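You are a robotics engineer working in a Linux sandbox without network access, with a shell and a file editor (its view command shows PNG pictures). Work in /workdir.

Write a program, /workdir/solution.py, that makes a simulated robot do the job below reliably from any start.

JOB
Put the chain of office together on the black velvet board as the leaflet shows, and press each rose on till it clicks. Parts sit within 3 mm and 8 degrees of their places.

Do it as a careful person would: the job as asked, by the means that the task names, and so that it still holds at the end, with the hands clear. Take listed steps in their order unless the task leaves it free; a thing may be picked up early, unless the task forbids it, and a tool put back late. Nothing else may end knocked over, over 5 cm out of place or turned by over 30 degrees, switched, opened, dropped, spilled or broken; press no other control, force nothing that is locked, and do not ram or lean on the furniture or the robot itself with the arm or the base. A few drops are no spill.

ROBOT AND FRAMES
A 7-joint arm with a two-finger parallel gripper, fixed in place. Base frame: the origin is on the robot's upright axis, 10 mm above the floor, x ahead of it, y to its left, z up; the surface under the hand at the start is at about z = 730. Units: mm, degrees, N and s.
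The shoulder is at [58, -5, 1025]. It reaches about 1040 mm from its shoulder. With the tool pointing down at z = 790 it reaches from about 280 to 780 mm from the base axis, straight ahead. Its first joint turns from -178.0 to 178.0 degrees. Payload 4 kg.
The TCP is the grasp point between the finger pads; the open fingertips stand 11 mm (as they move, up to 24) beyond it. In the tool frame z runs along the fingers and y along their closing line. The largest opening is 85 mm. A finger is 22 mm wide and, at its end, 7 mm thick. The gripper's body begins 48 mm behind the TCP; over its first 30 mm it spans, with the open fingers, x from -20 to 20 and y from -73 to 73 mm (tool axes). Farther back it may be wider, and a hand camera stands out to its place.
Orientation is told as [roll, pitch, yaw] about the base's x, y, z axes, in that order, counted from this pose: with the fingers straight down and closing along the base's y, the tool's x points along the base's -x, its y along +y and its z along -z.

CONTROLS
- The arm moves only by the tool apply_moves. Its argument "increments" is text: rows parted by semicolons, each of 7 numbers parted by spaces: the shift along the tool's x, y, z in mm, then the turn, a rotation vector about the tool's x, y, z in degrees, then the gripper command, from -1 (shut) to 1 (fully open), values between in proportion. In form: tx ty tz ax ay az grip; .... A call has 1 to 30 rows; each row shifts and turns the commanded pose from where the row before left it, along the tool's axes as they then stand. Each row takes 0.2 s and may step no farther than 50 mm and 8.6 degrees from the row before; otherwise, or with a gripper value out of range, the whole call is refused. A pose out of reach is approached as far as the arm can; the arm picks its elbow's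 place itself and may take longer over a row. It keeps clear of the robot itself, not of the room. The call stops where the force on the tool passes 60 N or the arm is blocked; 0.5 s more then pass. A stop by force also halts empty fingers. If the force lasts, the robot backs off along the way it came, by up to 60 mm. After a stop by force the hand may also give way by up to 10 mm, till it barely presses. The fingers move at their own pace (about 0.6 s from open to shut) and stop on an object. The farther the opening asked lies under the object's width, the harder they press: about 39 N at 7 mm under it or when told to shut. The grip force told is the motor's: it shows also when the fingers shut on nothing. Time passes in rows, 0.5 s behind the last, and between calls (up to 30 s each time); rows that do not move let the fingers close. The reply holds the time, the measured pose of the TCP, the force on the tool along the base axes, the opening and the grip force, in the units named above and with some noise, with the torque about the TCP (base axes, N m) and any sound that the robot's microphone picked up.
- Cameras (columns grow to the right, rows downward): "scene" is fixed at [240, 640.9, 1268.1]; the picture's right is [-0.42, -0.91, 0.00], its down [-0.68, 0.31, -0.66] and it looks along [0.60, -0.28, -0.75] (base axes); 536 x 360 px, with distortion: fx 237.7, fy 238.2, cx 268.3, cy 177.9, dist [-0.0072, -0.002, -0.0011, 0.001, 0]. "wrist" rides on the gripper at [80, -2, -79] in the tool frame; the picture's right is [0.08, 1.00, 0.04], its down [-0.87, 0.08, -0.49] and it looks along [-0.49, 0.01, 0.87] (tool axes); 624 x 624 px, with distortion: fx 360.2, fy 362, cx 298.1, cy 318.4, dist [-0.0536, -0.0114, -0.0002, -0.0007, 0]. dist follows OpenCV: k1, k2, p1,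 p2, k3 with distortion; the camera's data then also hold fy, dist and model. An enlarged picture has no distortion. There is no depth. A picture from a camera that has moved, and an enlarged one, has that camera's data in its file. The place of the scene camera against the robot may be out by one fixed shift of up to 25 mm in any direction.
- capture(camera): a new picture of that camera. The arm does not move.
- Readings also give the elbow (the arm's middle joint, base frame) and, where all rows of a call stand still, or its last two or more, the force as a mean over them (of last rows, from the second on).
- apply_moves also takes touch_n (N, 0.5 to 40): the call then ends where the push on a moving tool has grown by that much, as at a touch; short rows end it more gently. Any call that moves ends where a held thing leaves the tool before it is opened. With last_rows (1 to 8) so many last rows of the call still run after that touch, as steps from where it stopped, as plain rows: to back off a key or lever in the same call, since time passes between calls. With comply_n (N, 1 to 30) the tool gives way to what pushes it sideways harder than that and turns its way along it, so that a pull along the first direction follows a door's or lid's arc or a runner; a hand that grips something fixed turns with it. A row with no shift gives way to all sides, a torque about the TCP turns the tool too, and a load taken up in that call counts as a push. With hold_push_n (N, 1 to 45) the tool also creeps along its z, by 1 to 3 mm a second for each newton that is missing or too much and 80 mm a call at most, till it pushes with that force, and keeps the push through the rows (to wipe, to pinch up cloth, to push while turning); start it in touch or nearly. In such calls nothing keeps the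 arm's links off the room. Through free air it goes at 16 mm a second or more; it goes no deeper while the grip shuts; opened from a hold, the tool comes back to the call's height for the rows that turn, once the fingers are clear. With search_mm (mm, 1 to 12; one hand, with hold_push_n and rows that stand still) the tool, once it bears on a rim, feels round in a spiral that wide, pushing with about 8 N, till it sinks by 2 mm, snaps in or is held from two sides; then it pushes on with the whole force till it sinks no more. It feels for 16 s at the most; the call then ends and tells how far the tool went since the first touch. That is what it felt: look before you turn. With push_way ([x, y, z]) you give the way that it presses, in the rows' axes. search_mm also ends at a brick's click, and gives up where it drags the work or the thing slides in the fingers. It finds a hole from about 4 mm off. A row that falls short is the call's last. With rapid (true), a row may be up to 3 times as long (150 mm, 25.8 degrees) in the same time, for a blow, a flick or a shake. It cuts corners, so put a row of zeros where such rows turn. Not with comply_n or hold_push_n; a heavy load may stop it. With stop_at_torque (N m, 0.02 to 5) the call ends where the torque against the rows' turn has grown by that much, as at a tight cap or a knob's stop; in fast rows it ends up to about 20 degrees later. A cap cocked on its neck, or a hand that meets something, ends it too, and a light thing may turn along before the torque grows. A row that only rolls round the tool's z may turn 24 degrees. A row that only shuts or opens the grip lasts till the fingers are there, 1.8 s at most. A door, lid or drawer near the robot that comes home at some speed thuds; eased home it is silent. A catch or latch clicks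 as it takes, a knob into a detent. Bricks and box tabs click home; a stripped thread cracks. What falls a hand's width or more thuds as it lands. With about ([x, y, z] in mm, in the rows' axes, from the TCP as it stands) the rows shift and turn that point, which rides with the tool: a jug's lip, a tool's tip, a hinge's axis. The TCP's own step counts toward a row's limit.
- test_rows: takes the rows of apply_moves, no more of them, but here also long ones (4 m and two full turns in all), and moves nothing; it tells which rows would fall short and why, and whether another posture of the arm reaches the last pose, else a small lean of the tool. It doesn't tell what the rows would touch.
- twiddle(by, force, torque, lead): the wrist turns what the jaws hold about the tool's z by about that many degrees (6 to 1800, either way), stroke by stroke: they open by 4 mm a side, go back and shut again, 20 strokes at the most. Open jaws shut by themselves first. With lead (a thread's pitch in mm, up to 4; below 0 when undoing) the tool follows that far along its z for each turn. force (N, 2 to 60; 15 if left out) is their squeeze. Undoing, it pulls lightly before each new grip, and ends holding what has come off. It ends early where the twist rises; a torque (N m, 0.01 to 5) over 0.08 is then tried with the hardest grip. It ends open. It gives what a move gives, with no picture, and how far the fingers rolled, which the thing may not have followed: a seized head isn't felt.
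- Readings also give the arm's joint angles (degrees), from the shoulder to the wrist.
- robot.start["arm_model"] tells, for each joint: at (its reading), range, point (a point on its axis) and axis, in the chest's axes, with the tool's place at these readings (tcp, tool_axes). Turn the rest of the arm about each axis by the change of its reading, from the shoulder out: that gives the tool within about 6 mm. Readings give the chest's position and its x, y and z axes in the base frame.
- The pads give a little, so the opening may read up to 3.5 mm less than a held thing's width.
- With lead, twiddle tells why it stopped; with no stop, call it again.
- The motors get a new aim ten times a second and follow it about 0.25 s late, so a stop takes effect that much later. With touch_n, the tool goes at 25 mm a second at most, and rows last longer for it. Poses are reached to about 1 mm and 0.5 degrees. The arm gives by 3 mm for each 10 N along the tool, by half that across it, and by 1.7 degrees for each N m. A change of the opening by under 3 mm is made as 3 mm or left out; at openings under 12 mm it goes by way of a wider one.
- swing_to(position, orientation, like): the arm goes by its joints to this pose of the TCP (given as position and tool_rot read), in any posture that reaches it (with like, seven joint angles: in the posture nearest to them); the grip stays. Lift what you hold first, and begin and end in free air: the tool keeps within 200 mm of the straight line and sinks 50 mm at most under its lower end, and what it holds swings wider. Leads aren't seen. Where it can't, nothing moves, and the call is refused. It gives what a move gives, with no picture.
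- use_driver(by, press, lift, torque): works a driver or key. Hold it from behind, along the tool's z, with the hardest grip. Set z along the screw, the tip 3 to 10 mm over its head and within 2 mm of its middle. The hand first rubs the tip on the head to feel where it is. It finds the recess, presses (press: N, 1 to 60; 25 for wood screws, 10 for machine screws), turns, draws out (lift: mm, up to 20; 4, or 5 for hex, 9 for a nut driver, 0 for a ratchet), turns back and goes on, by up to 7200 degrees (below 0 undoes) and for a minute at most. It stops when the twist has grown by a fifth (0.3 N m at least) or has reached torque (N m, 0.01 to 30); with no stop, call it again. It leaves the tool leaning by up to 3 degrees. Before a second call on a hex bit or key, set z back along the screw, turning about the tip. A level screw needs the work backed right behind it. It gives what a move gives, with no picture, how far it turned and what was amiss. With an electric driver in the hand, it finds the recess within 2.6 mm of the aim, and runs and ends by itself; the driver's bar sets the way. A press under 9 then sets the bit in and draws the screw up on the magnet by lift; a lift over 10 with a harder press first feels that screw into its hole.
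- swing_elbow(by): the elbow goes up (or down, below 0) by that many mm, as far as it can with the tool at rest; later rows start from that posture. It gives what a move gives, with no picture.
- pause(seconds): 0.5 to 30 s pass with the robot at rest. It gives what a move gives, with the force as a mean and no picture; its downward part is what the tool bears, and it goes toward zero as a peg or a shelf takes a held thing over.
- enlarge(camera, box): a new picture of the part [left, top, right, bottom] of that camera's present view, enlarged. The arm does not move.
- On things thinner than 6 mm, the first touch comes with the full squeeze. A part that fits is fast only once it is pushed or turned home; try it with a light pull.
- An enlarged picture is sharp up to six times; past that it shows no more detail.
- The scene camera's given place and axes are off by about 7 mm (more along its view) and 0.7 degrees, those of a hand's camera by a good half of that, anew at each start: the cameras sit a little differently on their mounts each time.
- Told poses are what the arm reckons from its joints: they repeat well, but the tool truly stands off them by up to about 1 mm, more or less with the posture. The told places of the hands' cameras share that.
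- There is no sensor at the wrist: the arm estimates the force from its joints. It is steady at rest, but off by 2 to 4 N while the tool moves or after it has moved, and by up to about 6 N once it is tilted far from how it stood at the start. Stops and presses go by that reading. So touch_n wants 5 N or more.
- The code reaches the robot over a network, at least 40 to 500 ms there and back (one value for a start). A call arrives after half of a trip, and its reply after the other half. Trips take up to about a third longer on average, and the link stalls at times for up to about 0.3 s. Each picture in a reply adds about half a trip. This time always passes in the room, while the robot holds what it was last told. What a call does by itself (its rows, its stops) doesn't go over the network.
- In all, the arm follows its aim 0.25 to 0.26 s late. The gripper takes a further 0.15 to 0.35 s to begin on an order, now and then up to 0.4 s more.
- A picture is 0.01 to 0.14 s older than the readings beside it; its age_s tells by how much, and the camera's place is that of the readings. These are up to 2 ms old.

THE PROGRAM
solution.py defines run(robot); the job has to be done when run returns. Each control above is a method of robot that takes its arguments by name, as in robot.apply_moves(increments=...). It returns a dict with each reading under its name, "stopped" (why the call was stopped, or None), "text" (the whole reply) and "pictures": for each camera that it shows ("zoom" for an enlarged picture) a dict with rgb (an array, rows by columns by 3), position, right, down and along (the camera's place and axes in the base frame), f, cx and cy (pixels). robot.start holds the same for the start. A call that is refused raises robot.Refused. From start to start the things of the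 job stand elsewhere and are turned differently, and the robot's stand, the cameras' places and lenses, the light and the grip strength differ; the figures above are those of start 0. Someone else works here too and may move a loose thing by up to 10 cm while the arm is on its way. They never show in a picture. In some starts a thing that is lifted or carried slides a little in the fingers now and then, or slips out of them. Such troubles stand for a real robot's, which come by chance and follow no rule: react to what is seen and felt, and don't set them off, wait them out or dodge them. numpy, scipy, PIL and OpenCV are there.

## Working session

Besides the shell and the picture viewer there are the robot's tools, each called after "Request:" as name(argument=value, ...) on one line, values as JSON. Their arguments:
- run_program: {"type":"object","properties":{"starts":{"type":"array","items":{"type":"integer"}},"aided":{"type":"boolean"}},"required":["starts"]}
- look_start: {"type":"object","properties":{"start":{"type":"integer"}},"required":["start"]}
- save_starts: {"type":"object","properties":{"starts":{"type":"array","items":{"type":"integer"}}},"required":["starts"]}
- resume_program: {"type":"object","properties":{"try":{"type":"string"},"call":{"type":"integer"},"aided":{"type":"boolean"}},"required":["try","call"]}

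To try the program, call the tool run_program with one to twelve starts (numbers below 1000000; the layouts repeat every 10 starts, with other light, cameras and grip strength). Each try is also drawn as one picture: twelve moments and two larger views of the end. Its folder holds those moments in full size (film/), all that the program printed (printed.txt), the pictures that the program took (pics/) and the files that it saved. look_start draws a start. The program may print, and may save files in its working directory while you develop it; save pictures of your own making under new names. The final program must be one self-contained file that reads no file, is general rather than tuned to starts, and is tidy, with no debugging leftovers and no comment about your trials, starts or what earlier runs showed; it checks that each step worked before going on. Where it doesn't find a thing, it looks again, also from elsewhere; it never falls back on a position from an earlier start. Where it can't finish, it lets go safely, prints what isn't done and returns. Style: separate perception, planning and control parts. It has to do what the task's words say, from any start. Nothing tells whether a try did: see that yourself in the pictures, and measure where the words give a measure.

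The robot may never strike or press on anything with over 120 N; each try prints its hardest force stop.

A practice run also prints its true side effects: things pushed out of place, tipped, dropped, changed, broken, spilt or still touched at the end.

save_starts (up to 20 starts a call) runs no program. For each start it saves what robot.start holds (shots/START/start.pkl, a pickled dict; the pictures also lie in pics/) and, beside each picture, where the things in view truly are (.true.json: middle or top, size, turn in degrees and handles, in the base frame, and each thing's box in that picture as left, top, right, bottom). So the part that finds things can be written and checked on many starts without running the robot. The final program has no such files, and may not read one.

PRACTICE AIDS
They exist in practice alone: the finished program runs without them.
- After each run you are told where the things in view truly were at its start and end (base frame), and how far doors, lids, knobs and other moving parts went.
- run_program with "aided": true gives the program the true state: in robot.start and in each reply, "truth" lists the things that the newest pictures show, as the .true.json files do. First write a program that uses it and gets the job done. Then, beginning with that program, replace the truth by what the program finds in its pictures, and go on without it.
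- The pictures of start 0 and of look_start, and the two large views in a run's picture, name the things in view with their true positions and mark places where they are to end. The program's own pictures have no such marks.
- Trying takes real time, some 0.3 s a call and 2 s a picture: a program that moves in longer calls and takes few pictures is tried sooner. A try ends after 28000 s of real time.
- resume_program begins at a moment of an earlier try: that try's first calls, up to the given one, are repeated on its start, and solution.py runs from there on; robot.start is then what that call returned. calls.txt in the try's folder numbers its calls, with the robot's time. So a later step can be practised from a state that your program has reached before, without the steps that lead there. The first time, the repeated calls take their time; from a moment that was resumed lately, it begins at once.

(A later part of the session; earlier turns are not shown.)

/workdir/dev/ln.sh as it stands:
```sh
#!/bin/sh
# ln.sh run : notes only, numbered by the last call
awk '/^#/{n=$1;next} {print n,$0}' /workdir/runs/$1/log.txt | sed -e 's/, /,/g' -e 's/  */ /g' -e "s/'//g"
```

```bash
cd /workdir && ls && ls dev && sh dev/ln.sh 019_start104 | tail -90 | cut -c1-200
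```

```text
build.sh
dev
pics
runs
shots
solution.py
src
src_v1
src_v2
start0
all.txt
base.py
common.py
debug.py
dims.py
dims2.py
e0.npy
ed.py
faults.py
fits.py
flip.py
flip1.py
held.py
lay.py
lg.sh
lh.sh
ln.sh
m.png
m1.py
m2.png
meas.py
mont.py
multi.py
ortho0.py
runlib.py
scenes.png
sol.py
stats.py
t1.py
t10.py
t11.py
t12.py
t13.py
t14.py
t15.py
t16.py
t2.py
t3.py
t4.py
t5.py
t6.py
t7.py
t8.py
t9.py
wrists.png
#186 locate link s=0.76 [286.55 458.1 746.13] yaw=124.1 d= [-0.1 0.73 -0.47 3.1 -3. 0.19]
#196 locate link s=0.74 [232.88 496.97 745.25] yaw=152.7 d= [ 0.03 0.68 -1.15 0.1 0.11 0.12]
#197 seated link s=0.70 d= [-0.95 0.27 -0.44 0.09 -0.2 -0.17]
#198 seated pendant s=0.77 d= [-0.22 -0.22 -0.27 0.22 -0.03 -1.03]
#200 seated plate s=0.93 d= [-0.24 0.4 0.01 0.11 -0.12 0.02]
#200 PLAN link between plates 2 and 3 cost=5 final=False TURN from=[233. 497. 745.] across=90 cy=0 lean=-35 twist=-98->-100 (0.0s)
#202 locate link s=0.73 [234.17 496.09 745.72] yaw=152.6 d= [ 1.29 -0.88 0.47 -0.38 -0.04 -0.09]
#202 SETBACK it doesnt lie as it did
#205 detect [(pendant,344,464,746,0.87),(red rose,126,452,734,0.99),(plate,300,537,747,0.74)]
#205 leaning [(link,293,579,754,1,0.66)]
#205 leaning [(link^,233,496,747,6,0.89)]
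#207 seated link s=0.87 d= [-0.11 0.05 -0.42 0.14 -0.15 -0.01]
#209 seated pendant s=0.80 d= [ 0.64 -0.53 -0.01 0.23 -0.43 -0.53]
#209 PLAN link between plates 2 and 3 cost=0 final=True from=[581. 285. 734.] across=90 cy=0 lean=0 twist=-27->-122 (0.0s)
#211 locate link s=0.87 [580.71 284.74 734.52] yaw=2.1 d= [-0.28 -0.2 0.24 -0.01 -0.15 0.02]
#216 SETBACK it slipped out of the fingers
#219 detect [(red rose,495,232,735,0.99),(red rose,532,455,735,0.94),(link,551,302,735,0.9),(plate,412,416,745,0.86),(plate,495,399,747,0.86),(link,476,169,734,0.85)]
#221 seated plate s=0.94 d= [-0.06 0.33 0. 0.12 -0.1 0.02]
#222 seated plate s=0.85 d= [0.27 0.97 0.15 0.15 0.13 0.14]
#222 PLAN link between plates 2 and 3 cost=0 final=True from=[477. 168. 735.] across=90 cy=0 lean=0 twist=-15->-122 (0.0s)
#224 locate link s=0.80 [476.02 168.28 734.3 ] yaw=7.6 d= [-0.57 0.02 -0.26 0.11 -0.1 0.09]
#230 locate link s=0.88 held d= [-0.9 -0.42 0.2 -0.24 -0.27 -0.34]
#230 locate pegs s=0.70 [319.95 498.1 754.88] yaw=-59.7 d= [ 0.67 -0.9 0.36 0.07 0.07 -0.24]
#232 locate link s=0.74 held d= [-0.21 0.26 -0.36 0.2 -0.01 -0.1 ]
#234 down [ 0.19 0.47 -0.5 -0.01 -0.14 -0.01]
#238 seated link s=0.77 d= [-0.19 -0.29 -0.36 -0.12 0.34 0.09]
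#238 PLAN link between plates 3 and 4 cost=0 final=True from=[551. 302. 735.] across=90 cy=0 lean=0 twist=-27->-90 (0.0s)
#240 locate link s=0.87 [551.8 301.65 734.68] yaw=4.2 d= [ 0.58 -0.48 0.1 0.07 -0.19 -0.03]
#246 locate link s=0.92 held d= [-0.4 0.32 0.12 -0.13 -0.24 0.13]
#246 locate pegs s=0.61 [376.33 437.15 754.38] yaw=-35.2 d= [ 0.43 -0.22 -0.14 -0.01 -0.03 0.23]
#248 locate link s=0.86 held d= [-0.28 0.08 -0.27 -0.08 0.26 -0.03]
#249 down [ 0.43 0.58 -0.59 0.19 0.23 0.16]
#253 seated link s=0.84 d= [ 0.35 0.69 -0.19 -0.59 0.35 0.2 ]
#253 PLAN link between plates 4 and 5 cost=67 final=False from=[233. 496. 747.] across=90 cy=0 lean=0 twist=-98->-98 (0.2s)
#255 locate link s=0.79 [233.86 496.75 746.39] yaw=152.7 d= [ 0.91 0.69 -0.21 5.32 -2.45 -0.04]
#265 locate link s=0.72 [233.03 496.2 746.33] yaw=152.6 d= [ 0.18 -0.09 -0.07 0.9 -0.9 0.05]
#265 PLAN link between plates 4 and 5 cost=6 final=False TURN from=[233. 496. 746.] across=90 cy=0 lean=-35 twist=-98->-100 (0.0s)
#267 locate link s=0.73 [232.61 496.08 745.51] yaw=152.6 d= [-0.41 -0.12 -0.82 -0.99 0.93 -0.06]
#267 SETBACK it doesnt lie as it did
#270 detect [(pendant,344,465,746,0.81),(red rose,126,452,734,0.99),(plate,301,537,747,0.73)]
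#270 leaning [(link,319,499,754,1,0.77),(link,293,579,754,0,0.67)]
#270 leaning [(link^,232,496,747,6,0.9)]
#272 seated link s=0.85 d= [ 0.04 -0.15 -0.22 0.14 -0.13 0.09]
#273 seated link s=0.91 d= [-0.46 0.87 -0.16 0.11 -0.08 0.47]
#273 PLAN link between plates 4 and 5 cost=67 final=False from=[232. 496. 747.] across=90 cy=0 lean=0 twist=-98->-98 (0.2s)
#275 locate link s=0.78 [232.71 496.12 746.04] yaw=152.6 d= [ 0.83 0.26 -0.55 6.19 -1.03 -0.35]
#285 locate link s=0.75 [232.53 497.44 746.15] yaw=152.2 d= [-0.31 1.14 -0.25 0.43 -0.54 -0.38]
#285 PLAN link between plates 4 and 5 cost=6 final=False TURN from=[233. 497. 746.] across=90 cy=0 lean=-35 twist=-98->-101 (0.0s)
#287 locate link s=0.72 [232.21 497.1 745.61] yaw=152.2 d= [-0.32 -0.34 -0.55 -0.42 0.63 -0.02]
#287 SETBACK it doesnt lie as it did
#290 detect [(pendant,344,465,746,0.83),(red rose,126,452,734,0.99),(plate,301,537,747,0.74)]
#290 leaning [(link,319,499,754,1,0.75)]
#290 leaning [(link^,232,497,747,6,0.9)]
#292 seated link s=0.87 d= [-0.06 -0.19 -0.25 0.11 0.01 0.06]
#293 seated link s=0.91 d= [-0.5 0.82 -0.05 0.18 -0.04 0.41]
#293 PLAN link between plates 4 and 5 cost=67 final=False from=[232. 497. 747.] across=90 cy=0 lean=0 twist=-99->-98 (0.2s)
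#295 locate link s=0.80 [232.47 497.32 745.93] yaw=152.2 d= [ 0.89 0.23 -0.66 5.59 -2.54 -0.13]
#305 locate link s=0.74 [233.07 496.79 745.72] yaw=152.3 d= [ 0.23 0.5 -0.68 -0.3 0.09 -0.32]
#305 PLAN link between plates 4 and 5 cost=6 final=False TURN from=[233. 497. 746.] across=90 cy=0 lean=-35 twist=-98->-101 (0.0s)
#307 locate link s=0.70 [233.28 496.65 745.68] yaw=152.2 d= [ 0.2 -0.14 -0.04 0.09 0.01 -0.04]
#307 SETBACK it doesnt lie as it did
#310 detect [(pendant,344,465,746,0.81),(red rose,126,452,734,0.99),(plate,301,537,748,0.73)]
#310 leaning [(link,320,499,754,1,0.76),(link,293,579,755,1,0.69)]
#310 leaning [(link^,233,497,747,7,0.9)]
#312 seated link s=0.86 d= [-0.02 -0.18 -0.11 0.11 0.12 0.06]
#313 seated link s=0.89 d= [-0.56 0.85 -0.01 0.12 -0.06 0.44]
#313 PLAN link between plates 4 and 5 cost=68 final=False from=[233. 497. 747.] across=90 cy=0 lean=0 twist=-98->-98 (0.3s)
#315 locate link s=0.81 [233.39 496.64 745.86] yaw=152.3 d= [ 0.84 0.07 -0.9 6.34 -1.9 -0.29]
#325 locate link s=0.74 [232.69 496.49 746.2 ] yaw=152.7 d= [-0.16 0.2 -0.2 0.59 -0.7 0.12]
#325 PLAN link between plates 4 and 5 cost=6 final=False TURN from=[233. 496. 746.] across=90 cy=0 lean=-35 twist=-98->-100 (0.0s)
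#327 locate link s=0.72 [232.93 496.28 745.72] yaw=152.6 d= [ 0.25 -0.21 -0.49 -0.91 0.8 -0.08]
#327 SETBACK it doesnt lie as it did
#330 detect [(pendant,344,465,746,0.81),(red rose,126,452,734,0.98),(plate,301,537,747,0.73)]
#330 leaning [(link,319,499,754,1,0.77),(link,293,579,754,1,0.66)]
#330 leaning [(link^,231,496,746,6,0.91)]
#332 seated link s=0.82 d= [-0.12 -0.28 -0.12 0.19 0.11 0.04]
#333 seated link s=0.88 d= [-0.6 0.73 -0.25 0.26 -0.14 0.42]
#333 PLAN link between plates 4 and 5 cost=67 final=False from=[231. 496. 746.] across=90 cy=0 lean=0 twist=-98->-98 (0.2s)
#335 locate link s=0.81 [232.73 496.65 746.21] yaw=152.7 d= [ 1.31 0.29 -0.25 5.29 -3.34 0.06]
#345 locate link s=0.71 [233.31 496.97 746.05] yaw=152.1 d= [ 0.46 0.67 -0.35 -0.06 -0.17 -0.44]
#345 PLAN link between plates 4 and 5 cost=6 final=False TURN from=[233. 497. 746.] across=90 cy=0 lean=-35 twist=-98->-101 (0.0s)
#347 locate link s=0.72 [233.38 496.77 745.72] yaw=152.1 d= [ 0.08 -0.2 -0.33 -0.12 0.19 -0.05]
#347 SETBACK it doesnt lie as it did
#350 detect [(pendant,344,465,746,0.82),(red rose,126,452,734,0.98),(plate,301,537,747,0.72)]
#350 leaning [(link,319,499,754,1,0.76),(link,293,579,755,0,0.67)]
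#350 leaning [(link^,232,497,746,6,0.89)]
#352 seated link s=0.85 d= [ 0.09 -0.22 -0.13 0.2 -0.06 0.06]
#353 seated link s=0.89 d= [-0.4 0.79 -0.08 0.24 -0.1 0.44]
#353 SETBACK the link between plates 4 and 5 couldnt be fitted
#355 END real 850.664 cpu 214.968 {swing_to: 4,capture: 14,apply_moves: 409,enlarge: 96,swing_elbow: 5}
```

```bash
cd /workdir && wc -l src/*.py && cat src/f_control.py
```

```text
   98 src/a_base.py
  244 src/b_shapes.py
  345 src/c_vision.py
  251 src/d_mapping.py
  345 src/e_planning.py
  625 src/f_control.py
 1908 total
# =============================================================================
# Control
# =============================================================================

WORK_HEIGHT = 745.0     # about where the table is; its true height is measured
TOUCH = 7.0             # a push that counts as contact
CLICKS = ("snap", "click")
GIVE = 0.3              # mm that the arm gives for each N along the tool
PLACE_TOLERANCE, ANGLE_TOLERANCE = 3.0, 8.0


class Setback(Exception):
    """Something went wrong that another attempt may mend."""


class Arm:
    """Moves the tool and keeps the newest reading."""

    def __init__(self, robot):
        self.robot, self.reading = robot, robot.start
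        self.opening = FULLY_OPEN
        self.clicks = 0     # heard so far
        self.kinematics = Kinematics(robot.start, self.pose)

    @property
    def pose(self):
        roll, pitch, yaw = self.reading["tool_rot"]
        return frame(self.reading["position"], yaw, pitch, roll) @ FINGERS_DOWN

    @property
    def width(self):
        return self.reading["grip_width"]

    @property
    def holding(self):
        return (self.width > 2.5 and self.reading["grasp_force"] > 10
                and "left the tool" not in self.reading["text"])

    def send(self, rows, **options):
        """Run rows of shifts and turns; tells whether all of them were carried out."""
        grip = 2 * self.opening / FULLY_OPEN - 1
        for first in range(0, len(rows), 30):
            text = "; ".join(" ".join(f"{value:.3f}" for value in (*row, grip))
                             for row in rows[first:first + 30])
            self.reading = self.robot.apply_moves(increments=text, **options)
            self.clicks += any(sound in str(self.reading.get("heard")) for sound in CLICKS)
            if self.reading["stopped"] or "out of reach" in self.reading["text"]:
                return False
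        return True

    def follow(self, poses, **options):
        return self.send([step_between(np.eye(4), inverse(before) @ after)
                          for before, after in zip([self.pose, *poses], poses)], **options)

    def go(self, target, stride=20.0, via=(), **options):
        """Go to the target in straight lines, by stride mm a row at most."""
        poses = [self.pose]
        for stop in (*via, target):
            start, step = poses[-1], step_between(poses[-1], stop)
            count = max(np.linalg.norm(step[:3]) / stride, np.linalg.norm(step[3:]) / 6)
            poses += [nudged(start, share * step) for share in np.linspace(0, 1, int(count) + 2)[1:]]
        return self.follow(poses[1:], **options)

    def settle(self, target, tolerance):
        """Take out what the tool stands beside the target."""
        for _ in range(2):
            step = step_between(self.pose, target)
            if np.linalg.norm(step * (1, 1, 0.1, 0.4, 0.4, 0.5)) < tolerance:
                return
            self.go(target, 3)

    def lower(self, target, stride, beyond=0.0):
        """Go down to the target, or beyond it, till a touch; tells how far above it the tool is."""
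        for _ in range(3):
            before = self.pose[2, 3]
            arrived = self.go(raised(target, -beyond), stride, touch_n=TOUCH)
            left = self.pose[2, 3] - target[2, 3]
            if arrived or left < 1.2 or before - self.pose[2, 3] < 0.5:
                break
        return left

    def push(self, force, **options):
        """Press straight down with this force."""
        self.send(np.zeros((5, 6)), hold_push_n=force, push_way=(-self.pose[2, :3]).tolist(),
                  **options)

    def ease_off(self):
        self.go(raised(self.pose, GIVE * max(0.0, self.reading["force"][2] - 2)), 6)

    def set_opening(self, opening):
        self.opening = float(np.clip(opening, 0, FULLY_OPEN))
        self.send(np.zeros((1, 6)))

    def swing(self, posture, splits=3):
        """Go to these joint angles, in stages where the tool's way is too bent for one."""
        target = self.kinematics.tool_pose(posture)
        angles = Rotation.from_matrix((target @ FINGERS_DOWN)[:3, :3]).as_euler("xyz", degrees=True)
        try:
            self.reading = self.robot.swing_to(position=target[:3, 3].tolist(),
                                               orientation=angles.tolist(), like=posture.tolist())
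        except self.robot.Refused:
            if not splits:
                raise
            self.swing((posture + self.reading["joint angles"]) / 2, splits - 1)
            self.swing(posture, splits - 1)

    def stand_up(self):
        """Bring the upper arm upright: from there the arm can turn round without sinking."""
        posture = np.array(self.reading["joint angles"])
        posture[[1, 3, 4, 5]] = -5, 100, 0, 65
        with contextlib.suppress(self.robot.Refused):
            self.swing(posture)

    def look_out(self, azimuth):
        """Hold the hand high toward this azimuth, in the arm's usual posture."""
        x, y, _ = self.kinematics.shoulder + 400 * direction(azimuth)
        self.swing(self.kinematics.posture(hand_frame((x, y, WORK_HEIGHT + 335), azimuth, 25)))

    def untangle(self):
        """Bring back a wrist that has flipped over, since it soon meets its limits."""
        if abs(self.reading["joint angles"][4]) > 140:
            azimuth = self.kinematics.azimuth(self.pose[:3, 3])
            self.go(frame((0, 0, 80) - 80 * direction(azimuth)) @ self.pose)
            self.stand_up()
            with contextlib.suppress(self.robot.Refused):
                self.look_out(azimuth)

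    def raise_elbow(self):
        if abs(self.reading["joint angles"][2]) > 40:
            with contextlib.suppress(self.robot.Refused):
                self.reading = self.robot.swing_elbow(by=200)


class Eye:
    """Takes pictures with the hand's camera."""

    def __init__(self, robot, arm):
        self.robot, self.arm = robot, arm
        self.lens = View(robot.start["pictures"]["wrist"])
        self.mount = inverse(arm.pose) @ self.lens.told
        self.mount_error = np.eye(4)

    def tool_at(self, view):
        """The tool's pose when the picture was taken."""
        return view.told @ inverse(self.mount)

    def view_of(self, picture):
        view = View(picture, self.mount_error)
        view.blinds = [(self.tool_at(view), np.array(low), np.array(high))
                       for low, high in finger_boxes(self.arm.width)]
        return view

    def wide(self):
        return self.view_of(self.robot.capture(camera="wrist")["pictures"]["wrist"])

    def has_in_view(self, points):
        """Whether most of the points are in the picture, and near enough to be measured."""
        self.lens.pose = self.arm.pose @ self.mount @ self.mount_error
        distance = np.linalg.norm(points.mean(0) - self.lens.pose[:3, 3])
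        return distance < 240 and self.lens.sees(points).mean() > 0.7

    def close(self, points, margin):
        """An enlarged picture of the points and of margin mm around them."""
        self.lens.pose = self.arm.pose @ self.mount @ self.mount_error
        pixels = np.clip(self.lens.project(points), 0, self.lens.size)
        side = np.ptp(pixels, axis=0).max() + 2 * margin / self.lens.pixel_size(points.mean(0))
        side = int(np.clip(side, self.lens.size.min() / 6, self.lens.size.min()))
        corner = np.clip((pixels.min(0) + pixels.max(0) - side) / 2, 0, self.lens.size - side)
        left, top = corner.astype(int).tolist()
        reply = self.robot.enlarge(camera="wrist", box=[left, top, left + side, top + side])
        return self.view_of(reply["pictures"]["zoom"])


class Pilot:
    """Takes the hand from place to place along planned routes."""

    def __init__(self, arm, eye, planner):
        self.arm, self.eye, self.planner = arm, eye, planner

    def travel(self, target, load=()):
        arm = self.arm
        for _ in range(3):
            if not len(load):
                arm.untangle()
            route = self.planner.route(arm.pose, target, max(arm.width, arm.opening), load)
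            arrived = arm.follow(route)
            if len(load) and not arm.holding:
                raise Setback("it slipped out of the fingers")
            if arm.reading["stopped"]:
                raise Setback("the arm was stopped on its way")
            arm.raise_elbow()
            if arrived:
                return
        raise Setback("the arm can't get there")

    def look_at(self, point, distance, twist=0.0, lean=15.0):
        tool = self.planner.viewpoint(self.eye.mount[:3, 3], point, distance, twist, lean)
        if tool is None:
            raise Setback("there is no place to look from")
        self.travel(tool)

    def rise(self):
        """Go straight up till the fingers, with what they hold, are clear of the work."""
        height = self.planner.carry_level + fingertip_reach(0) - self.arm.pose[2, 3]
        if height > 2:
            self.arm.go(raised(self.arm.pose, height), 10)

    def withdraw(self):
        """Set down what may be in the fingers, and take the open hand well clear of the work."""
        arm, site = self.arm, self.planner.site
        if arm.holding:
            arm.lower(raised(arm.pose, site.table[2, 3] - arm.pose[2, 3]), 2.5)
            arm.set_opening(arm.width + 2 * RELEASE_GAP)
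        self.rise()
        self.look_at(apply(site.board, (0, -40, 0)), 380)
        arm.set_opening(FULLY_OPEN)


def find_board(robot, arm, eye):
    """Look for the board where the scene camera shows it, else all round; gives pose and scale."""
    seen, _ = detect_board(View(robot.start["pictures"]["scene"]), WORK_HEIGHT)
    hints = [arm.kinematics.azimuth(seen.pose[:3, 3])] if seen.score > 0.6 else []
    arm.stand_up()
    for azimuth in hints + [0, 30, 60, 90, 45, 15, -15, -45, -75]:
        arm.look_out(azimuth)
        seen, scale = detect_board(eye.wide(), WORK_HEIGHT)
        if seen.score > 0.7:
            return seen.pose, scale
    raise Setback("the velvet board wasn't found")


class Scout:
    """Keeps the site up to date by looking and feeling."""

    # The views that calibrate the camera: place along the board, distance, twist and lean.
    CALIBRATION_VIEWS = ((0, 450, 0, 25), (0, 300, 0, 5), (0, 260, -100, 20), (110, 170, -90, 0),
                         (-110, 170, -90, 0), (-110, 170, 0, 0), (110, 170, 0, 0),
                         (110, 170, 90, 0), (-110, 170, 90, 0), (0, 260, 100, 20))
    # Middles of the pieces in which the table is searched, in the board's frame.
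    TILES = ((-140, -90), (-420, -60), (-400, 220), (0, 110), (400, 220), (420, -60), (140, -90))

    def __init__(self, pilot):
        self.pilot, self.arm, self.eye, self.site = pilot, pilot.arm, pilot.eye, pilot.planner.site

    def survey(self):
        self.arm.opening = 0.0
        self.look_for_leaflet(0, 450)
        self.calibrate()
        self.read_leaflet()
        views = []
        for x, y in self.TILES:
            self.look_around(apply(self.site.table, (x, y, 0)), 430)
            if abs(x) > BOARD_HALF:
                views.append(self.eye.wide())
        self.site.set_table(*map_table(views, self.site.table))

    def look_for_leaflet(self, x, distance):
        self.pilot.look_at(apply(self.site.board, (x, 90, 0)), distance, 0, 25)
        leaflet = find_leaflet(self.eye.wide(), self.site.table)
        if leaflet:
            self.site.leaflet, self.site.leaflet_half = leaflet

    def read_leaflet(self):
        for x, distance in ((0, 450), (80, 480), (-60, 520), (130, 400)):
            self.look_for_leaflet(x, distance)
            page = self.site.leaflet_page()
            self.site.rose_colours = read_rose_colours(self.eye.close(np.vstack(page), 0), page)
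            if self.site.rose_colours:
                return
        raise Setback("the leaflet can't be read")

    def calibrate(self):
        """Measure the board, the things' size and how the camera sits on the hand."""
        site, sightings = self.site, []

        def reconcile(board_height=None):
            self.eye.mount_error, board, scale = calibrate(sightings, board_height)
            site.set_board(board, scale)

        for x, distance, twist, lean in self.CALIBRATION_VIEWS:
            point = apply(site.board, (x, 30, 0))
            with contextlib.suppress(Setback):
                self.pilot.look_at(point, distance, twist, lean)
                view = self.eye.close(point[None], distance / 2)
                seen = locate(view, site.shapes["marked board"], site.board, 25, 2, UNSCALED, 5)
                if seen.score > FOUND:
                    sightings.append((view, seen.pose, site.scale))
                    reconcile()
        if len(sightings) < 4:
            raise Setback("the board couldn't be measured")
        reconcile(self.feel_height(apply(site.board, (0, -55, 0))))

    def feel_height(self, point):
        """The height at which the shut fingertips meet the surface at the point, or None."""
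        arm, tip = self.arm, fingertip_reach(0)
        tool = hand_frame(point + (0, 0, tip), arm.kinematics.azimuth(point))
        self.pilot.travel(raised(tool, 40))
        arm.go(raised(tool, 7), 10)
        heights = []
        while not arm.go(raised(tool, -10), 1, touch_n=TOUCH) and len(heights) < 4:
            heights.append(arm.pose[2, 3] - tip)
            if len(heights) > 1 and abs(heights[-1] - heights[-2]) < 0.5:
                self.pilot.rise()
                return heights[-1]
        self.pilot.rise()
        return None

    def look_around(self, point, distance, twist=0.0, lean=15.0):
        """Look at the point and note the parts that lie around it."""
        self.pilot.look_at(point, distance, twist, lean)
        view = self.eye.close(point[None], 0.56 * distance)
        self.site.note_parts(view, point, 0.65 * distance)
        return view

    def seek(self, kind, looks):
        """Take the looks (point, distance, twist) till one more part of this kind is known."""
        site = self.site
        known = len(site.loose(kind))
        for point, distance, twist in looks:
            with contextlib.suppress(Setback):
                view = self.look_around(point, distance, twist, 0)
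                if len(site.loose(kind)) <= known and distance < 300:
                    site.note_fallen_part(view, point, kind)
            if len(site.loose(kind)) > known:
                return

    def find_again(self, part):
        """Look for a part that was moved or dropped, from several sides if need be."""
        self.site.parts.remove(part)
        point = self.site.ground(part.pose[:3, 3])
        self.seek(part.kind, [(point, 280, 0), (point, 220, 70), (point, 220, -70)])

    def search(self, kind):
        """Search the board and the whole table, nearer and from other sides, for a part."""
        site, looks = self.site, []
        for shift, twist in ((0, 0), (-70, 60), (70, -60)):
            looks += [(apply(site.board, (x + shift / 2, y, 0)), 230, twist)
                      for x in (-150, 0, 150) for y in (-80, 50)]
            looks += [(apply(site.table, (x + shift, y, 0)), 360, twist) for x, y in self.TILES]
        self.seek(kind, looks)

    def sits_right(self, part):
        """Whether the part is seen to sit at its pose, from here or else from another side."""
        most_tilt = ANGLE_TOLERANCE if part.shape.name == "rose" else 2.5
        for twist in (None, 0, 70, -70):
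            if twist is not None:
                self.pilot.look_at(part.pose[:3, 3], 190, twist, 0)
            if not self.eye.has_in_view(part.points()):
                continue
            seen = locate_seated(self.eye.close(part.points(), 15), part.shape, part.pose)
            miss = step_between(part.pose, seen.pose)
            if (seen.score > FOUND and np.linalg.norm(miss[:3]) < PLACE_TOLERANCE
                    and np.hypot(*miss[3:5]) < most_tilt and abs(miss[5]) < ANGLE_TOLERANCE):
                return True
        return False

    def inspect(self, near=None):
        """Check the fitted parts that lie open to view, or those of them near a pose."""
        def along_board(part):
            return apply(inverse(self.site.board), part.pose[:3, 3])[0]

        for part in sorted(self.site.uncovered(), key=along_board):
            if near is None or gap(part.pose, near) < 130:
                part.astray = not self.sits_right(part)
                # A rose that has clicked is fast on its plate; other parts can be fitted anew.
                if part.astray and part.shape.name != "rose":
                    print(f"The {part.step} is out of place.")
                    self.find_again(part)


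class Fitter:
    """Carries out the leaflet's steps."""

    ATTEMPTS = 10

    def __init__(self, scout):
        self.scout, self.pilot, self.planner = scout, scout.pilot, scout.pilot.planner
        self.arm, self.eye, self.site = scout.arm, scout.eye, scout.site
        self.steps = leaflet_steps(self.site)
        self.held = None        # the pose of the held part in the tool frame
        self.unchecked = []     # poses near which a setback may have disturbed the work

    def pending(self):
        done = [part.step for part in self.site.parts]
        return [step for step in self.steps if step not in done]

    def undone(self):
        return self.pending() + [part.step for part in self.site.parts if part.step and part.astray]

    def assemble(self):
        attempts = dict.fromkeys(self.steps, 0)
        last_link = [step for step in self.steps if step.kind == "link"][-1]
        while self.pending():
            step = self.pending()[0]
            attempts[step] += 1
            if attempts[step] > self.ATTEMPTS:
                raise Setback(f"the {step} couldn't be fitted")
            self.attempt(step)
            if step in (last_link, self.steps[-1]) and step not in self.pending():
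                self.scout.inspect()
        if self.undone():
            raise Setback("a rose has clicked, but isn't seen in its place")

    def choose(self, step):
        """The next transfer for the step; what lies in the chain's way is moved first."""
        site = self.site
        if len(site.loose(step.kind)) < sum(other.kind == step.kind for other in self.pending()):
            self.scout.search(step.kind)
        parts = site.in_the_way()[:1] or site.loose(step.kind)
        if not parts:
            raise Setback(f"no {step.kind} was found")
        aim = next(other for other in self.pending() + self.steps if other.kind == parts[0].kind)
        transfer = self.planner.transfer(parts, aim)
        if transfer is None:
            raise Setback(f"no {aim.kind} can be reached")
        return transfer

    def attempt(self, step):
        transfer = self.choose(step)
        try:
            self.take(transfer)
            if transfer.final:
                self.fit(transfer, step)
            else:
                self.move_aside(transfer)
        except Setback as setback:
            print(f"Trouble with the {transfer.part.kind}: {setback}.")
            self.unchecked.append(self.arm.pose)
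            self.free_hand(transfer)
            self.take_stock(transfer, step)
        while self.unchecked and not self.site.in_the_way():
            self.scout.inspect(self.unchecked.pop())

    def look_at_lying(self, part, reach, spread):
        view = self.eye.close(part.points(), reach + 5)
        seen = locate(view, part.shape, part.pose, reach, spread, FREE)
        if seen.score < FOUND or not shows_its_side(view, part.shape, seen.pose):
            raise Setback("it doesn't lie as it did")
        part.pose = part.shape.turned_like(seen.pose, part.pose)

    def look_at_held(self, part, others=()):
        """Measure how the part sits in the fingers, in a picture that also shows other points."""
        self.check_held()
        part.pose = self.arm.pose @ self.held
        view = self.eye.close(np.vstack([part.points(), *others]), 12)
        tool = self.eye.tool_at(view)
        seen = locate_held(view, part.shape, tool @ self.held, tool[:3, 1])
        if seen.score < FOUND:
            raise Setback("it can't be made out in the fingers")
        self.held = inverse(tool) @ part.shape.turned_like(seen.pose, part.pose)
        if tilt_of(seen.pose) > 2 * LEVEL:
            raise Setback("it has tipped in the fingers")
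        return view

    def check_held(self):
        if not self.arm.holding:
            raise Setback("it slipped out of the fingers")

    def take(self, transfer):
        """Look at the part from close by, grip it and lift it."""
        arm, part, grip = self.arm, transfer.part, transfer.grip
        arm.opening = grip.width + 2 * FINGER_GAP
        self.pilot.travel(self.planner.aloft(self.site.resting(part.pose)) @ transfer.hold)
        self.look_at_lying(part, 10, 8)
        pose = self.site.resting(part.pose)
        grasp = pose @ transfer.hold
        arm.go(raised(grasp, 14))
        arm.settle(raised(grasp, 14), 1.5)
        if arm.lower(grasp, 3) < 2.5:
            arm.set_opening(0)
        if not arm.holding or abs(arm.width - grip.width) > (3.5 if transfer.final else 7):
            self.planner.failed_grasps.append(grasp)
            raise Setback("the fingers didn't get a proper hold")
        self.held = inverse(arm.pose) @ pose
        arm.go(self.planner.aloft(pose) @ transfer.hold, 12)
        self.check_held()

    def carry(self, part, tool):
        self.pilot.travel(tool, apply(self.held, part.shape.edges[::4, :3]))

    def let_go(self, part, finger_gap):
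        part.pose, self.held = self.arm.pose @ self.held, None
        self.arm.set_opening(self.arm.width + 2 * finger_gap)
        self.pilot.rise()

    def put_down(self, part, hold, goal):
        """Lay the held part where it can be gripped anew."""
        self.carry(part, self.planner.aloft(goal) @ hold)
        self.arm.go(raised(goal @ hold, 15), 10)
        self.check_held()
        self.arm.lower(goal @ hold, 2.5, 5)
        self.let_go(part, FINGER_GAP)
        part.pose = goal

    def move_aside(self, transfer):
        """Put the held part down, and see how it has come to lie."""
        self.put_down(transfer.part, transfer.hold, transfer.goal)
        if tilt_of(transfer.goal) > 90:
            self.scout.find_again(transfer.part)
        else:
            self.look_at_lying(transfer.part, 15, 50)

    def fit(self, transfer, step):
        """Put the held part on its seat and see that it sits there."""
        arm, part, clicks = self.arm, transfer.part, self.arm.clicks
        goal = self.line_up(transfer, step)
        self.insert(goal @ inverse(self.held), step.depth)
        if step.shape == "rose":
            arm.push(14)
            arm.ease_off()
        self.let_go(part, RELEASE_GAP)
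        if step.shape == "rose":
            if arm.clicks == clicks:
                self.press_home(part, goal)
            part.step = step
        arm.go(self.planner.beside(raised(arm.pose, 10), step, 25))
        part.pose = goal
        part.astray = not self.scout.sits_right(part)
        if part.astray and not part.step:
            raise Setback("it doesn't sit right")
        part.step = step

    def insert(self, tool, depth):
        """Lower the held part into or over its seat, feeling for it if it meets the rim."""
        arm, clicks = self.arm, self.arm.clicks
        left = arm.lower(tool, 1.5, 5)
        if arm.clicks == clicks:
            self.check_held()
            if 0.6 * depth < left < depth + 3:
                arm.push(8, search_mm=2.5)
                arm.ease_off()
        if arm.clicks == clicks and arm.pose[2, 3] - tool[2, 3] > max(0.7 * depth, 3.2):
            raise Setback("it doesn't go down")

    def find_seat(self, transfer, step):
        """Carry the part beside its seat and look at both; gives the pose in which it is to end."""
        part, seat = transfer.part, self.site.shapes[step.seat]
        hover = self.planner.aloft(transfer.goal) @ transfer.hold
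        for distance in (55, 40, 80):
            self.carry(part, self.planner.beside(hover, step, distance))
            view = self.look_at_held(part, apply(step.pose, seat.edges[:, :3]))
            view.blinds.append(part.blind())
            seen = locate(view, seat, step.pose, 4, 2)
            if seen.score > FOUND:
                goal = frame((*seen.pose[:2, 3], step.pose[2, 3]), yaw_of(seen.pose))
                return part.shape.turned_like(goal, transfer.goal)
        raise Setback("its seat isn't as it should be")

    def line_up(self, transfer, step):
        """Bring the held part just over its seat; gives the pose in which it is to end."""
        arm, part, goal = self.arm, transfer.part, self.find_seat(transfer, step)
        above = raised(goal, step.depth + 4)
        arm.go(above @ inverse(self.held), 12, via=[self.planner.aloft(goal) @ inverse(self.held)])
        self.look_at_held(part)
        arm.settle(above @ inverse(self.held), 0.6)
        return goal

    def press_home(self, rose, goal):
        """Press on the middle of a rose with the shut fingertips, ever harder, till it clicks."""
        arm, clicks = self.arm, self.arm.clicks
        self.look_at_lying(rose, 6, 0)
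        if gap(rose.pose, goal) > 2.5:
            raise Setback("it isn't on its post")
        height = ROSE_TOP * self.site.scale + fingertip_reach(0)
        tool = arm.pose
        tool[:3, 3] = goal[:3, 3] + (0, 0, height) - fingertip_reach(0) * (tool[:3, 2] + (0, 0, 1))
        arm.go(raised(tool, 16))
        arm.set_opening(0)
        arm.lower(tool, 2, 5)
        for force in (15, 25, 35, 45):
            if arm.clicks == clicks:
                arm.push(force)
        arm.ease_off()
        proud = arm.pose[2, 3] - tool[2, 3]
        self.pilot.rise()
        arm.opening = 60.0
        if arm.clicks == clicks:
            if proud > 2.5:
                raise Setback("it didn't click")
            print(f"A {rose.kind} is pressed right down, but wasn't heard to click.")

    def free_hand(self, transfer):
        """Lay down what is still held, and lift the hand clear."""
        arm, part = self.arm, transfer.part
        if self.held is not None and arm.holding:
            with contextlib.suppress(Setback):
                self.pilot.rise()
                self.put_down(part, transfer.hold,
                              self.planner.nearest_rest(part, transfer.hold, arm.pose))
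        if self.held is not None:
            if arm.holding:
                arm.lower(raised(arm.pose, self.site.table[2, 3] - arm.pose[2, 3]), 2.5)
            part.pose, self.held = arm.pose @ self.held, None
        arm.set_opening(max(arm.opening, arm.width + 2 * RELEASE_GAP))
        self.pilot.rise()

    def take_stock(self, transfer, step):
        """After a setback, see where the part is: it may have fallen into its place."""
        part = transfer.part
        if transfer.final and step.shape != "rose" and gap(part.pose, step.pose) < 15:
            part.pose = transfer.goal
            if self.scout.sits_right(part):
                part.step, part.astray = step, False
        if not part.step:
            self.scout.find_again(part)


def run(robot):
    arm = Arm(robot)
    eye = Eye(robot, arm)
    pilot = fitter = None
    try:
        site = Site(*find_board(robot, arm, eye))
        pilot = Pilot(arm, eye, Planner(arm.kinematics, site))
        scout = Scout(pilot)
        scout.survey()
        fitter = Fitter(scout)
        fitter.assemble()
        print("The chain is put together.")
    except (Setback, robot.Refused) as trouble:
        undone = ", ".join(map(str, fitter.undone())) if fitter else "the whole chain"
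        print(f"Stopped, since {trouble}. Not done: {undone}.")
    if pilot:
        with contextlib.suppress(Setback, robot.Refused):
            pilot.withdraw()
```

```bash
cd /workdir && cat src/a_base.py src/b_shapes.py
```

```text
"""Put the chain of office together on the velvet board, as its leaflet shows.

The pendant plate and four back plates go into the board's nests, four links
over the plates' pegs, and then the red and the white roses onto the posts.

The file has five parts: geometry, the things' shapes, perception, planning and
control. Units are mm, degrees and N. A pose is a 4 x 4 matrix in the base frame.
"""
import contextlib
import functools
import itertools
from dataclasses import dataclass, replace

import cv2
import numpy as np
from scipy import fft, ndimage
from scipy.optimize import least_squares
from scipy.spatial.transform import Rotation

# =============================================================================
# Geometry
# =============================================================================

FINGERS_DOWN = np.diag([-1.0, 1.0, -1.0, 1.0])


def frame(position=(0, 0, 0), yaw=0.0, pitch=0.0, roll=0.0):
    pose = np.eye(4)
    pose[:3, :3] = Rotation.from_euler("xyz", [roll, pitch, yaw], degrees=True).as_matrix()
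    pose[:3, 3] = position
    return pose


def hand_frame(position, heading, lean=0.0):
    """Tool pose with the camera's side toward heading and the fingers leaning that way."""
    return frame(position, heading + 180, lean) @ FINGERS_DOWN


def inverse(pose):
    return np.linalg.inv(pose)


def apply(pose, points):
    return np.asarray(points, float) @ pose[:3, :3].T + pose[:3, 3]


def nudged(pose, step):
    """The pose shifted by step[:3] and turned about its origin by step[3:] (base axes)."""
    moved = pose.copy()
    moved[:3, :3] = Rotation.from_rotvec(step[3:], degrees=True).as_matrix() @ pose[:3, :3]
    moved[:3, 3] += step[:3]
    return moved


def step_between(start, end):
    """The step for which nudged(start, step) is end."""
    turn = Rotation.from_matrix(end[:3, :3] @ start[:3, :3].T).as_rotvec(degrees=True)
    return np.concatenate([end[:3, 3] - start[:3, 3], turn])


def raised(pose, height):
    moved = pose.copy()
    moved[2, 3] += height
    return moved


def yaw_of(pose):
    return np.degrees(np.arctan2(pose[1, 0], pose[0, 0]))


def tilt_of(pose):
    return np.degrees(np.arccos(np.clip(pose[2, 2], -1, 1)))


def levelled(pose):
    return frame(pose[:3, 3], yaw_of(pose))


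def gap(first, second):
    """Level distance between two poses."""
    return np.linalg.norm(first[:2, 3] - second[:2, 3])


def wrapped(angle, period=360):
    return (angle + period / 2) % period - period / 2


def direction(angle):
    return np.array([np.cos(np.radians(angle)), np.sin(np.radians(angle)), 0.0])


def plane_grid(half_x, half_y, cell):
    """Points (rows, columns, 3) of the plane z = 0, with the origin at the middle one."""
    nx, ny = int(np.ceil(half_x / cell)), int(np.ceil(half_y / cell))
    x, y = np.meshgrid(np.arange(-nx, nx + 1) * cell, np.arange(-ny, ny + 1) * cell)
    return np.stack([x, y, np.zeros_like(x)], -1)


# =============================================================================
# Shapes: the things at their nominal size; the true scale is measured at the start
# =============================================================================
#
# A shape's edges are rows of: point (3), tangent (3), the way the edge faces (3)
# and a flag for outline points, which have the brighter side on their left.

PLATE_HALF, PLATE_CORNER, PLATE_TOP, PLATE_BEVEL = (26.44, 20.57), 8.82, 7.85, 0.98
PEG_X, PEG_TOP, POST_TOP = 15.64, 12.15, 19.45
EYE_X, EYE_TOP, BOSS_TOP = 25.28, 4.4, 11.8
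ROSE_RADIUS, ROSE_RIM, ROSE_TOP, ROSE_SEAT = 22.0, 7.9, 14.1, 12.65
STAR_Y = -66.64
ARC_RADIUS, ARC_STEP, NEST_TOP = 195.5, 24.0, 2.7
BOARD_HALF, BOARD_FRONT, BOARD_BACK = 191.3, -112.7, 103.2
BOARD_FRAME, BOARD_THICKNESS = 5.0, 11.8


def line_edges(start, end, count, facing=(0, 1), outline=False):
    """Points along a level edge; facing is (to its right, up)."""
    start, end = np.array(start, float), np.array(end, float)
    tangent = (end - start) / np.linalg.norm(end - start)
    face = np.array([tangent[1] * facing[0], -tangent[0] * facing[0], facing[1]])
    points = start + np.linspace(0.08, 0.92, count)[:, None] * (end - start)
    rest = np.concatenate([tangent, face / np.linalg.norm(face), [outline]])
    return np.hstack([points, np.tile(rest, (count, 1))])


def polygon_edges(corners, z, spacing, sides=None, **kind):
    edges = []
    for i in sides or range(len(corners)):
        a, b = np.array(corners[i]), np.array(corners[(i + 1) % len(corners)])
        count = max(2, round(np.linalg.norm(b - a) / spacing))
        edges.append(line_edges([*a, z], [*b, z], count, **kind))
    return np.vstack(edges)


def circle_edges(centre, radius, count, span=180, facing=(0, 1), outline=False, hole=False):
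    """Points of a level circle within span degrees of +x; facing is (outward, up)."""
    angle = np.radians(span * ((np.arange(count) + 0.5) * 2 / count - 1))
    out = np.stack([np.cos(angle), np.sin(angle), np.zeros(count)], 1)
    tangent = np.cross([0, 0, -1 if hole else 1], out)
    face = (out * facing[0] + [0, 0, facing[1]]) / np.hypot(*facing)
    return np.hstack([centre + radius * out, tangent, face, np.full((count, 1), outline)])


def placed_edges(pose, edges):
    turn = pose[:3, :3].T
    return np.hstack([apply(pose, edges[:, :3]), edges[:, 3:6] @ turn, edges[:, 6:9] @ turn,
                      edges[:, 9:]])


def octagon(grown=0.0):
    """The plate's corners, anticlockwise, with its sides moved out by grown."""
    a, b = np.add(PLATE_HALF, grown)
    c = PLATE_CORNER + grown * (2 - np.sqrt(2))
    return [(a - c, -b), (a, c - b), (a, b - c), (a - c, b),
            (c - a, b), (-a, b - c), (-a, c - b), (c - a, -b)]


def plate_edges():
    return np.vstack([
        polygon_edges(octagon(), PLATE_TOP - PLATE_BEVEL, 2, facing=(1, 1), outline=True),
        polygon_edges(octagon(-PLATE_BEVEL), PLATE_TOP, 2),
        circle_edges((0, 0, POST_TOP), 1.97, 20),
        circle_edges((PEG_X, 0, PEG_TOP), 1.48, 10),
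        circle_edges((-PEG_X, 0, PEG_TOP), 1.48, 10)])


def pendant_edges():
    star = [(0, STAR_Y) + (22.3 if i % 2 else 29.95) * direction(15 * i)[:2] for i in range(24)]
    return np.vstack([
        plate_edges(),
        polygon_edges(star, 5.1, 3, [i for i in range(24) if i not in (5, 6)], outline=True),
        circle_edges((0, STAR_Y, 9.3), 8.84, 24, outline=True)])


def link_outline(eye_z, bar_z, loop_z):
    loop = np.vstack([
        circle_edges((6.7, 0, loop_z), 7.15, 16, span=62, outline=True),
        circle_edges((6.7, 0, loop_z), 4.5, 6, span=45, facing=(1, 0.6), outline=True, hole=True)])
    half = np.vstack([
        placed_edges(frame(yaw=90), loop),
        circle_edges((EYE_X, 0, eye_z), 6.64, 26, span=145, outline=True),
        circle_edges((EYE_X, 0, eye_z), 2.9, 14, outline=True, hole=True),
        line_edges((11, -2.9, bar_z), (18, -2.9, bar_z), 5, outline=True),
        line_edges((18, 2.9, bar_z), (11, 2.9, bar_z), 5, outline=True)])
    return np.vstack([half, placed_edges(frame(yaw=180), half)])


def link_edges():
    jewel = circle_edges((0, 0, 11.17), 5.06, 24, facing=(1, 1), outline=True, hole=True)
    return np.vstack([link_outline(EYE_TOP, 4.15, 2.6), jewel])


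def rose_edges():
    petal = circle_edges((12.21, 0, ROSE_RIM), 8.88, 14, span=80, facing=(1, 1.5))
    return np.vstack([circle_edges((0, 0, ROSE_RIM), ROSE_RADIUS, 110, outline=True)]
                     + [placed_edges(frame(yaw=72 * i), petal) for i in range(5)])


def rose_back_edges():
    return np.vstack([circle_edges((0, 0, ROSE_TOP), ROSE_RADIUS, 110, outline=True),
                      circle_edges((0, 0, ROSE_TOP), 3.1, 24, outline=True, hole=True)])


def nest_edges():
    sides = [0, 1, 2, 4, 5, 6]
    return np.vstack([
        polygon_edges(octagon(4.6), NEST_TOP, 2.5, sides, outline=True),
        polygon_edges(octagon(1.7), NEST_TOP, 2.5, sides),
        polygon_edges(octagon(0.3)[::-1], 0.75, 2.5, sides, facing=(1, 0.8), outline=True)])


def nest_frame(index, scale=1.0):
    """Pose of nest 0 (left) to 4 (right) on the board, whose origin is in the middle nest."""
    angle = (index - 2) * ARC_STEP
    return frame(scale * ARC_RADIUS * (direction(angle - 90) + (0, 1, 0)), angle)


def link_frame(index, scale=1.0):
    """Pose of the link that joins the plates in the nests index and index + 1."""
    left = apply(nest_frame(index), (PEG_X, 0, PLATE_TOP))
    right = apply(nest_frame(index + 1), (-PEG_X, 0, PLATE_TOP))
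    return frame(scale * (left + right) / 2, (index - 1.5) * ARC_STEP)


def rose_frame(index, scale=1.0):
    return raised(nest_frame(index, scale), scale * ROSE_SEAT)


def seat_edges(seat, nests):
    """Edges of the plates in these nests, in the frame of what is to sit on them."""
    return np.vstack([placed_edges(inverse(seat) @ nest_frame(i), plate_edges()) for i in nests])


def board_edges():
    label = [(54, 78.85), (54, 93), (-54, 93), (-54, 78.85)]
    velvet = [(BOARD_HALF, BOARD_BACK), (BOARD_HALF, BOARD_FRONT),
              (-BOARD_HALF, BOARD_FRONT), (-BOARD_HALF, BOARD_BACK)]
    return np.vstack([polygon_edges(label, 0.3, 3, outline=True),
                      polygon_edges(velvet, 0, 8, outline=True)])


def marked_board_edges():
    return np.vstack([board_edges()]
                     + [placed_edges(nest_frame(i), nest_edges()[::2]) for i in range(5)])


@dataclass(frozen=True)
class Grip:
    """One way to hold a thing; a rough one only serves to move it elsewhere."""
    across: float        # direction of the closing line on the thing
    width: float
    tip_height: float    # of the fingertips over the thing's underside
    centre_y: float = 0.0
    cost: float = 0.0
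    rough: bool = False


@dataclass(frozen=True, eq=False)
class Shape:
    name: str
    edges: np.ndarray
    period: float        # it looks the same when turned by this much
    body: np.ndarray     # upright cylinders (x, y, radius, height) that enclose it
    grips: tuple = ()
    overturned: bool = False
    bright: bool = True  # whether its outline is sure to be brighter on the inside

    @property
    def radius(self):
        return np.hypot(self.edges[:, 0], self.edges[:, 1]).max()

    def turned_like(self, pose, other):
        """Of the poses that look the same as this one, the nearest to the other."""
        turn = yaw_of(inverse(pose) @ other)
        return pose @ frame(yaw=turn - wrapped(turn, self.period))

    def on_gilt(self):
        return replace(self, bright=False)

    def scaled(self, scale):
        edges = self.edges.copy()
        edges[:, :3] *= scale
        grips = tuple(replace(g, width=g.width * scale, tip_height=g.tip_height * scale,
                              centre_y=g.centre_y * scale) for g in self.grips)
        return replace(self, edges=edges, body=np.array(self.body) * scale, grips=grips)


def make_shapes(scale):
    plate_body = [(0, 0, 3, POST_TOP), (-PEG_X, 0, 2.5, PEG_TOP), (PEG_X, 0, 2.5, PEG_TOP),
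                  (-7.5, 0, 22.5, PLATE_TOP), (7.5, 0, 22.5, PLATE_TOP)]
    corner_grips = tuple(Grip(side * across, width, 1.5, cost=cost, rough=True)
                         for across, width, cost in ((45, 54.0, 12), (22, 57.0, 40), (68, 53.0, 40))
                         for side in (1, -1))
    boss_grips = tuple(Grip(across, 19.0, 5.4, cost=25, rough=True)
                       for across in (20, 40, 65, 115, 140, 160))
    star_grips = tuple(Grip(a, 55.0, 1.2, STAR_Y, 30, True) for a in (-60, -30, 0, 30, 60))
    shapes = [
        Shape("pendant", pendant_edges(), 360,
              plate_body + [(0, STAR_Y, 29, 10), (0, -30, 10, 5)],
              (Grip(0, 52.9, 2.6),) + corner_grips + star_grips),
        Shape("plate", plate_edges(), 180, plate_body,
              (Grip(90, 41.1, 1.5), Grip(0, 52.9, 2.6, cost=12)) + corner_grips),
        Shape("link", link_edges(), 180,
              [(0, 0, 10, BOSS_TOP), (0, 0, 14, EYE_TOP),
               (-22, 0, 10, EYE_TOP), (22, 0, 10, EYE_TOP)],
              (Grip(90, 16.0, 5.0), Grip(0, 16.0, 5.4, cost=10, rough=True)) + boss_grips),
        Shape("rose", rose_edges(), 72, [(0, 0, ROSE_RADIUS, ROSE_TOP)],
              tuple(Grip(18 + 36 * i, 42.0, 1.5) for i in range(5))),
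        Shape("link", link_outline(BOSS_TOP, BOSS_TOP - 0.25, BOSS_TOP - 2.2), 180,
              [(0, 0, 14, BOSS_TOP), (-22, 0, 10, BOSS_TOP), (22, 0, 10, BOSS_TOP)],
              (Grip(90, 27.7, 2.0), Grip(0, 63.8, 2.0, cost=20)), overturned=True),
        Shape("rose", rose_back_edges(), 72, [(0, 0, ROSE_RADIUS, ROSE_TOP)],
              tuple(Grip(20 * i, 44.0, 2.0) for i in range(9)), overturned=True),
        Shape("nest", nest_edges(), 180, []),
        Shape("pegs", seat_edges(link_frame(0), (0, 1)), 360, []),
        Shape("post", seat_edges(rose_frame(0), (0,)), 180, []),
        Shape("board", board_edges(), 360, []),
        Shape("marked board", marked_board_edges(), 360, [])]
    return {"overturned " * shape.overturned + shape.name: shape.scaled(scale) for shape in shapes}


def fingertip_reach(opening):
    """How far the fingertips stand beyond the TCP: they swing on 57 mm links."""
    return 24.5 - 57.15 * (1 - np.sqrt(1 - ((opening - 10) / 114.3) ** 2))


def finger_boxes(opening):
    """Boxes (low corner, high corner) round the fingers and the palm, in the tool frame."""
    inner, tip = opening / 2, fingertip_reach(opening)
    side = [((-11, inner, tip - 39), (11, inner + 7.5, tip)),
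            ((-9, inner + 7, tip - 39), (9, inner + 15, tip - 17)),
            ((-20, inner, -48), (20, inner + 17, tip - 43)),
            ((-14, inner + 17, -48), (14, max(inner + 32, 46), tip - 48)),
            ((-20, 0, -95), (20, 45, -48)),
            ((-14, 45, -90), (14, 64 + opening / 9, -48))]
    mirrored = [((lo[0], -hi[1], lo[2]), (hi[0], -lo[1], hi[2])) for lo, hi in side]
    return side + mirrored + [((-38, -43, -130), (38, 43, -55))]


CAMERA_BOXES = [((30, -25, -110), (102, 25, -58)), ((30, -47, -160), (108, 47, -110))]
WRIST_BOX = ((-45, -45, -350), (45, 45, -130))
```

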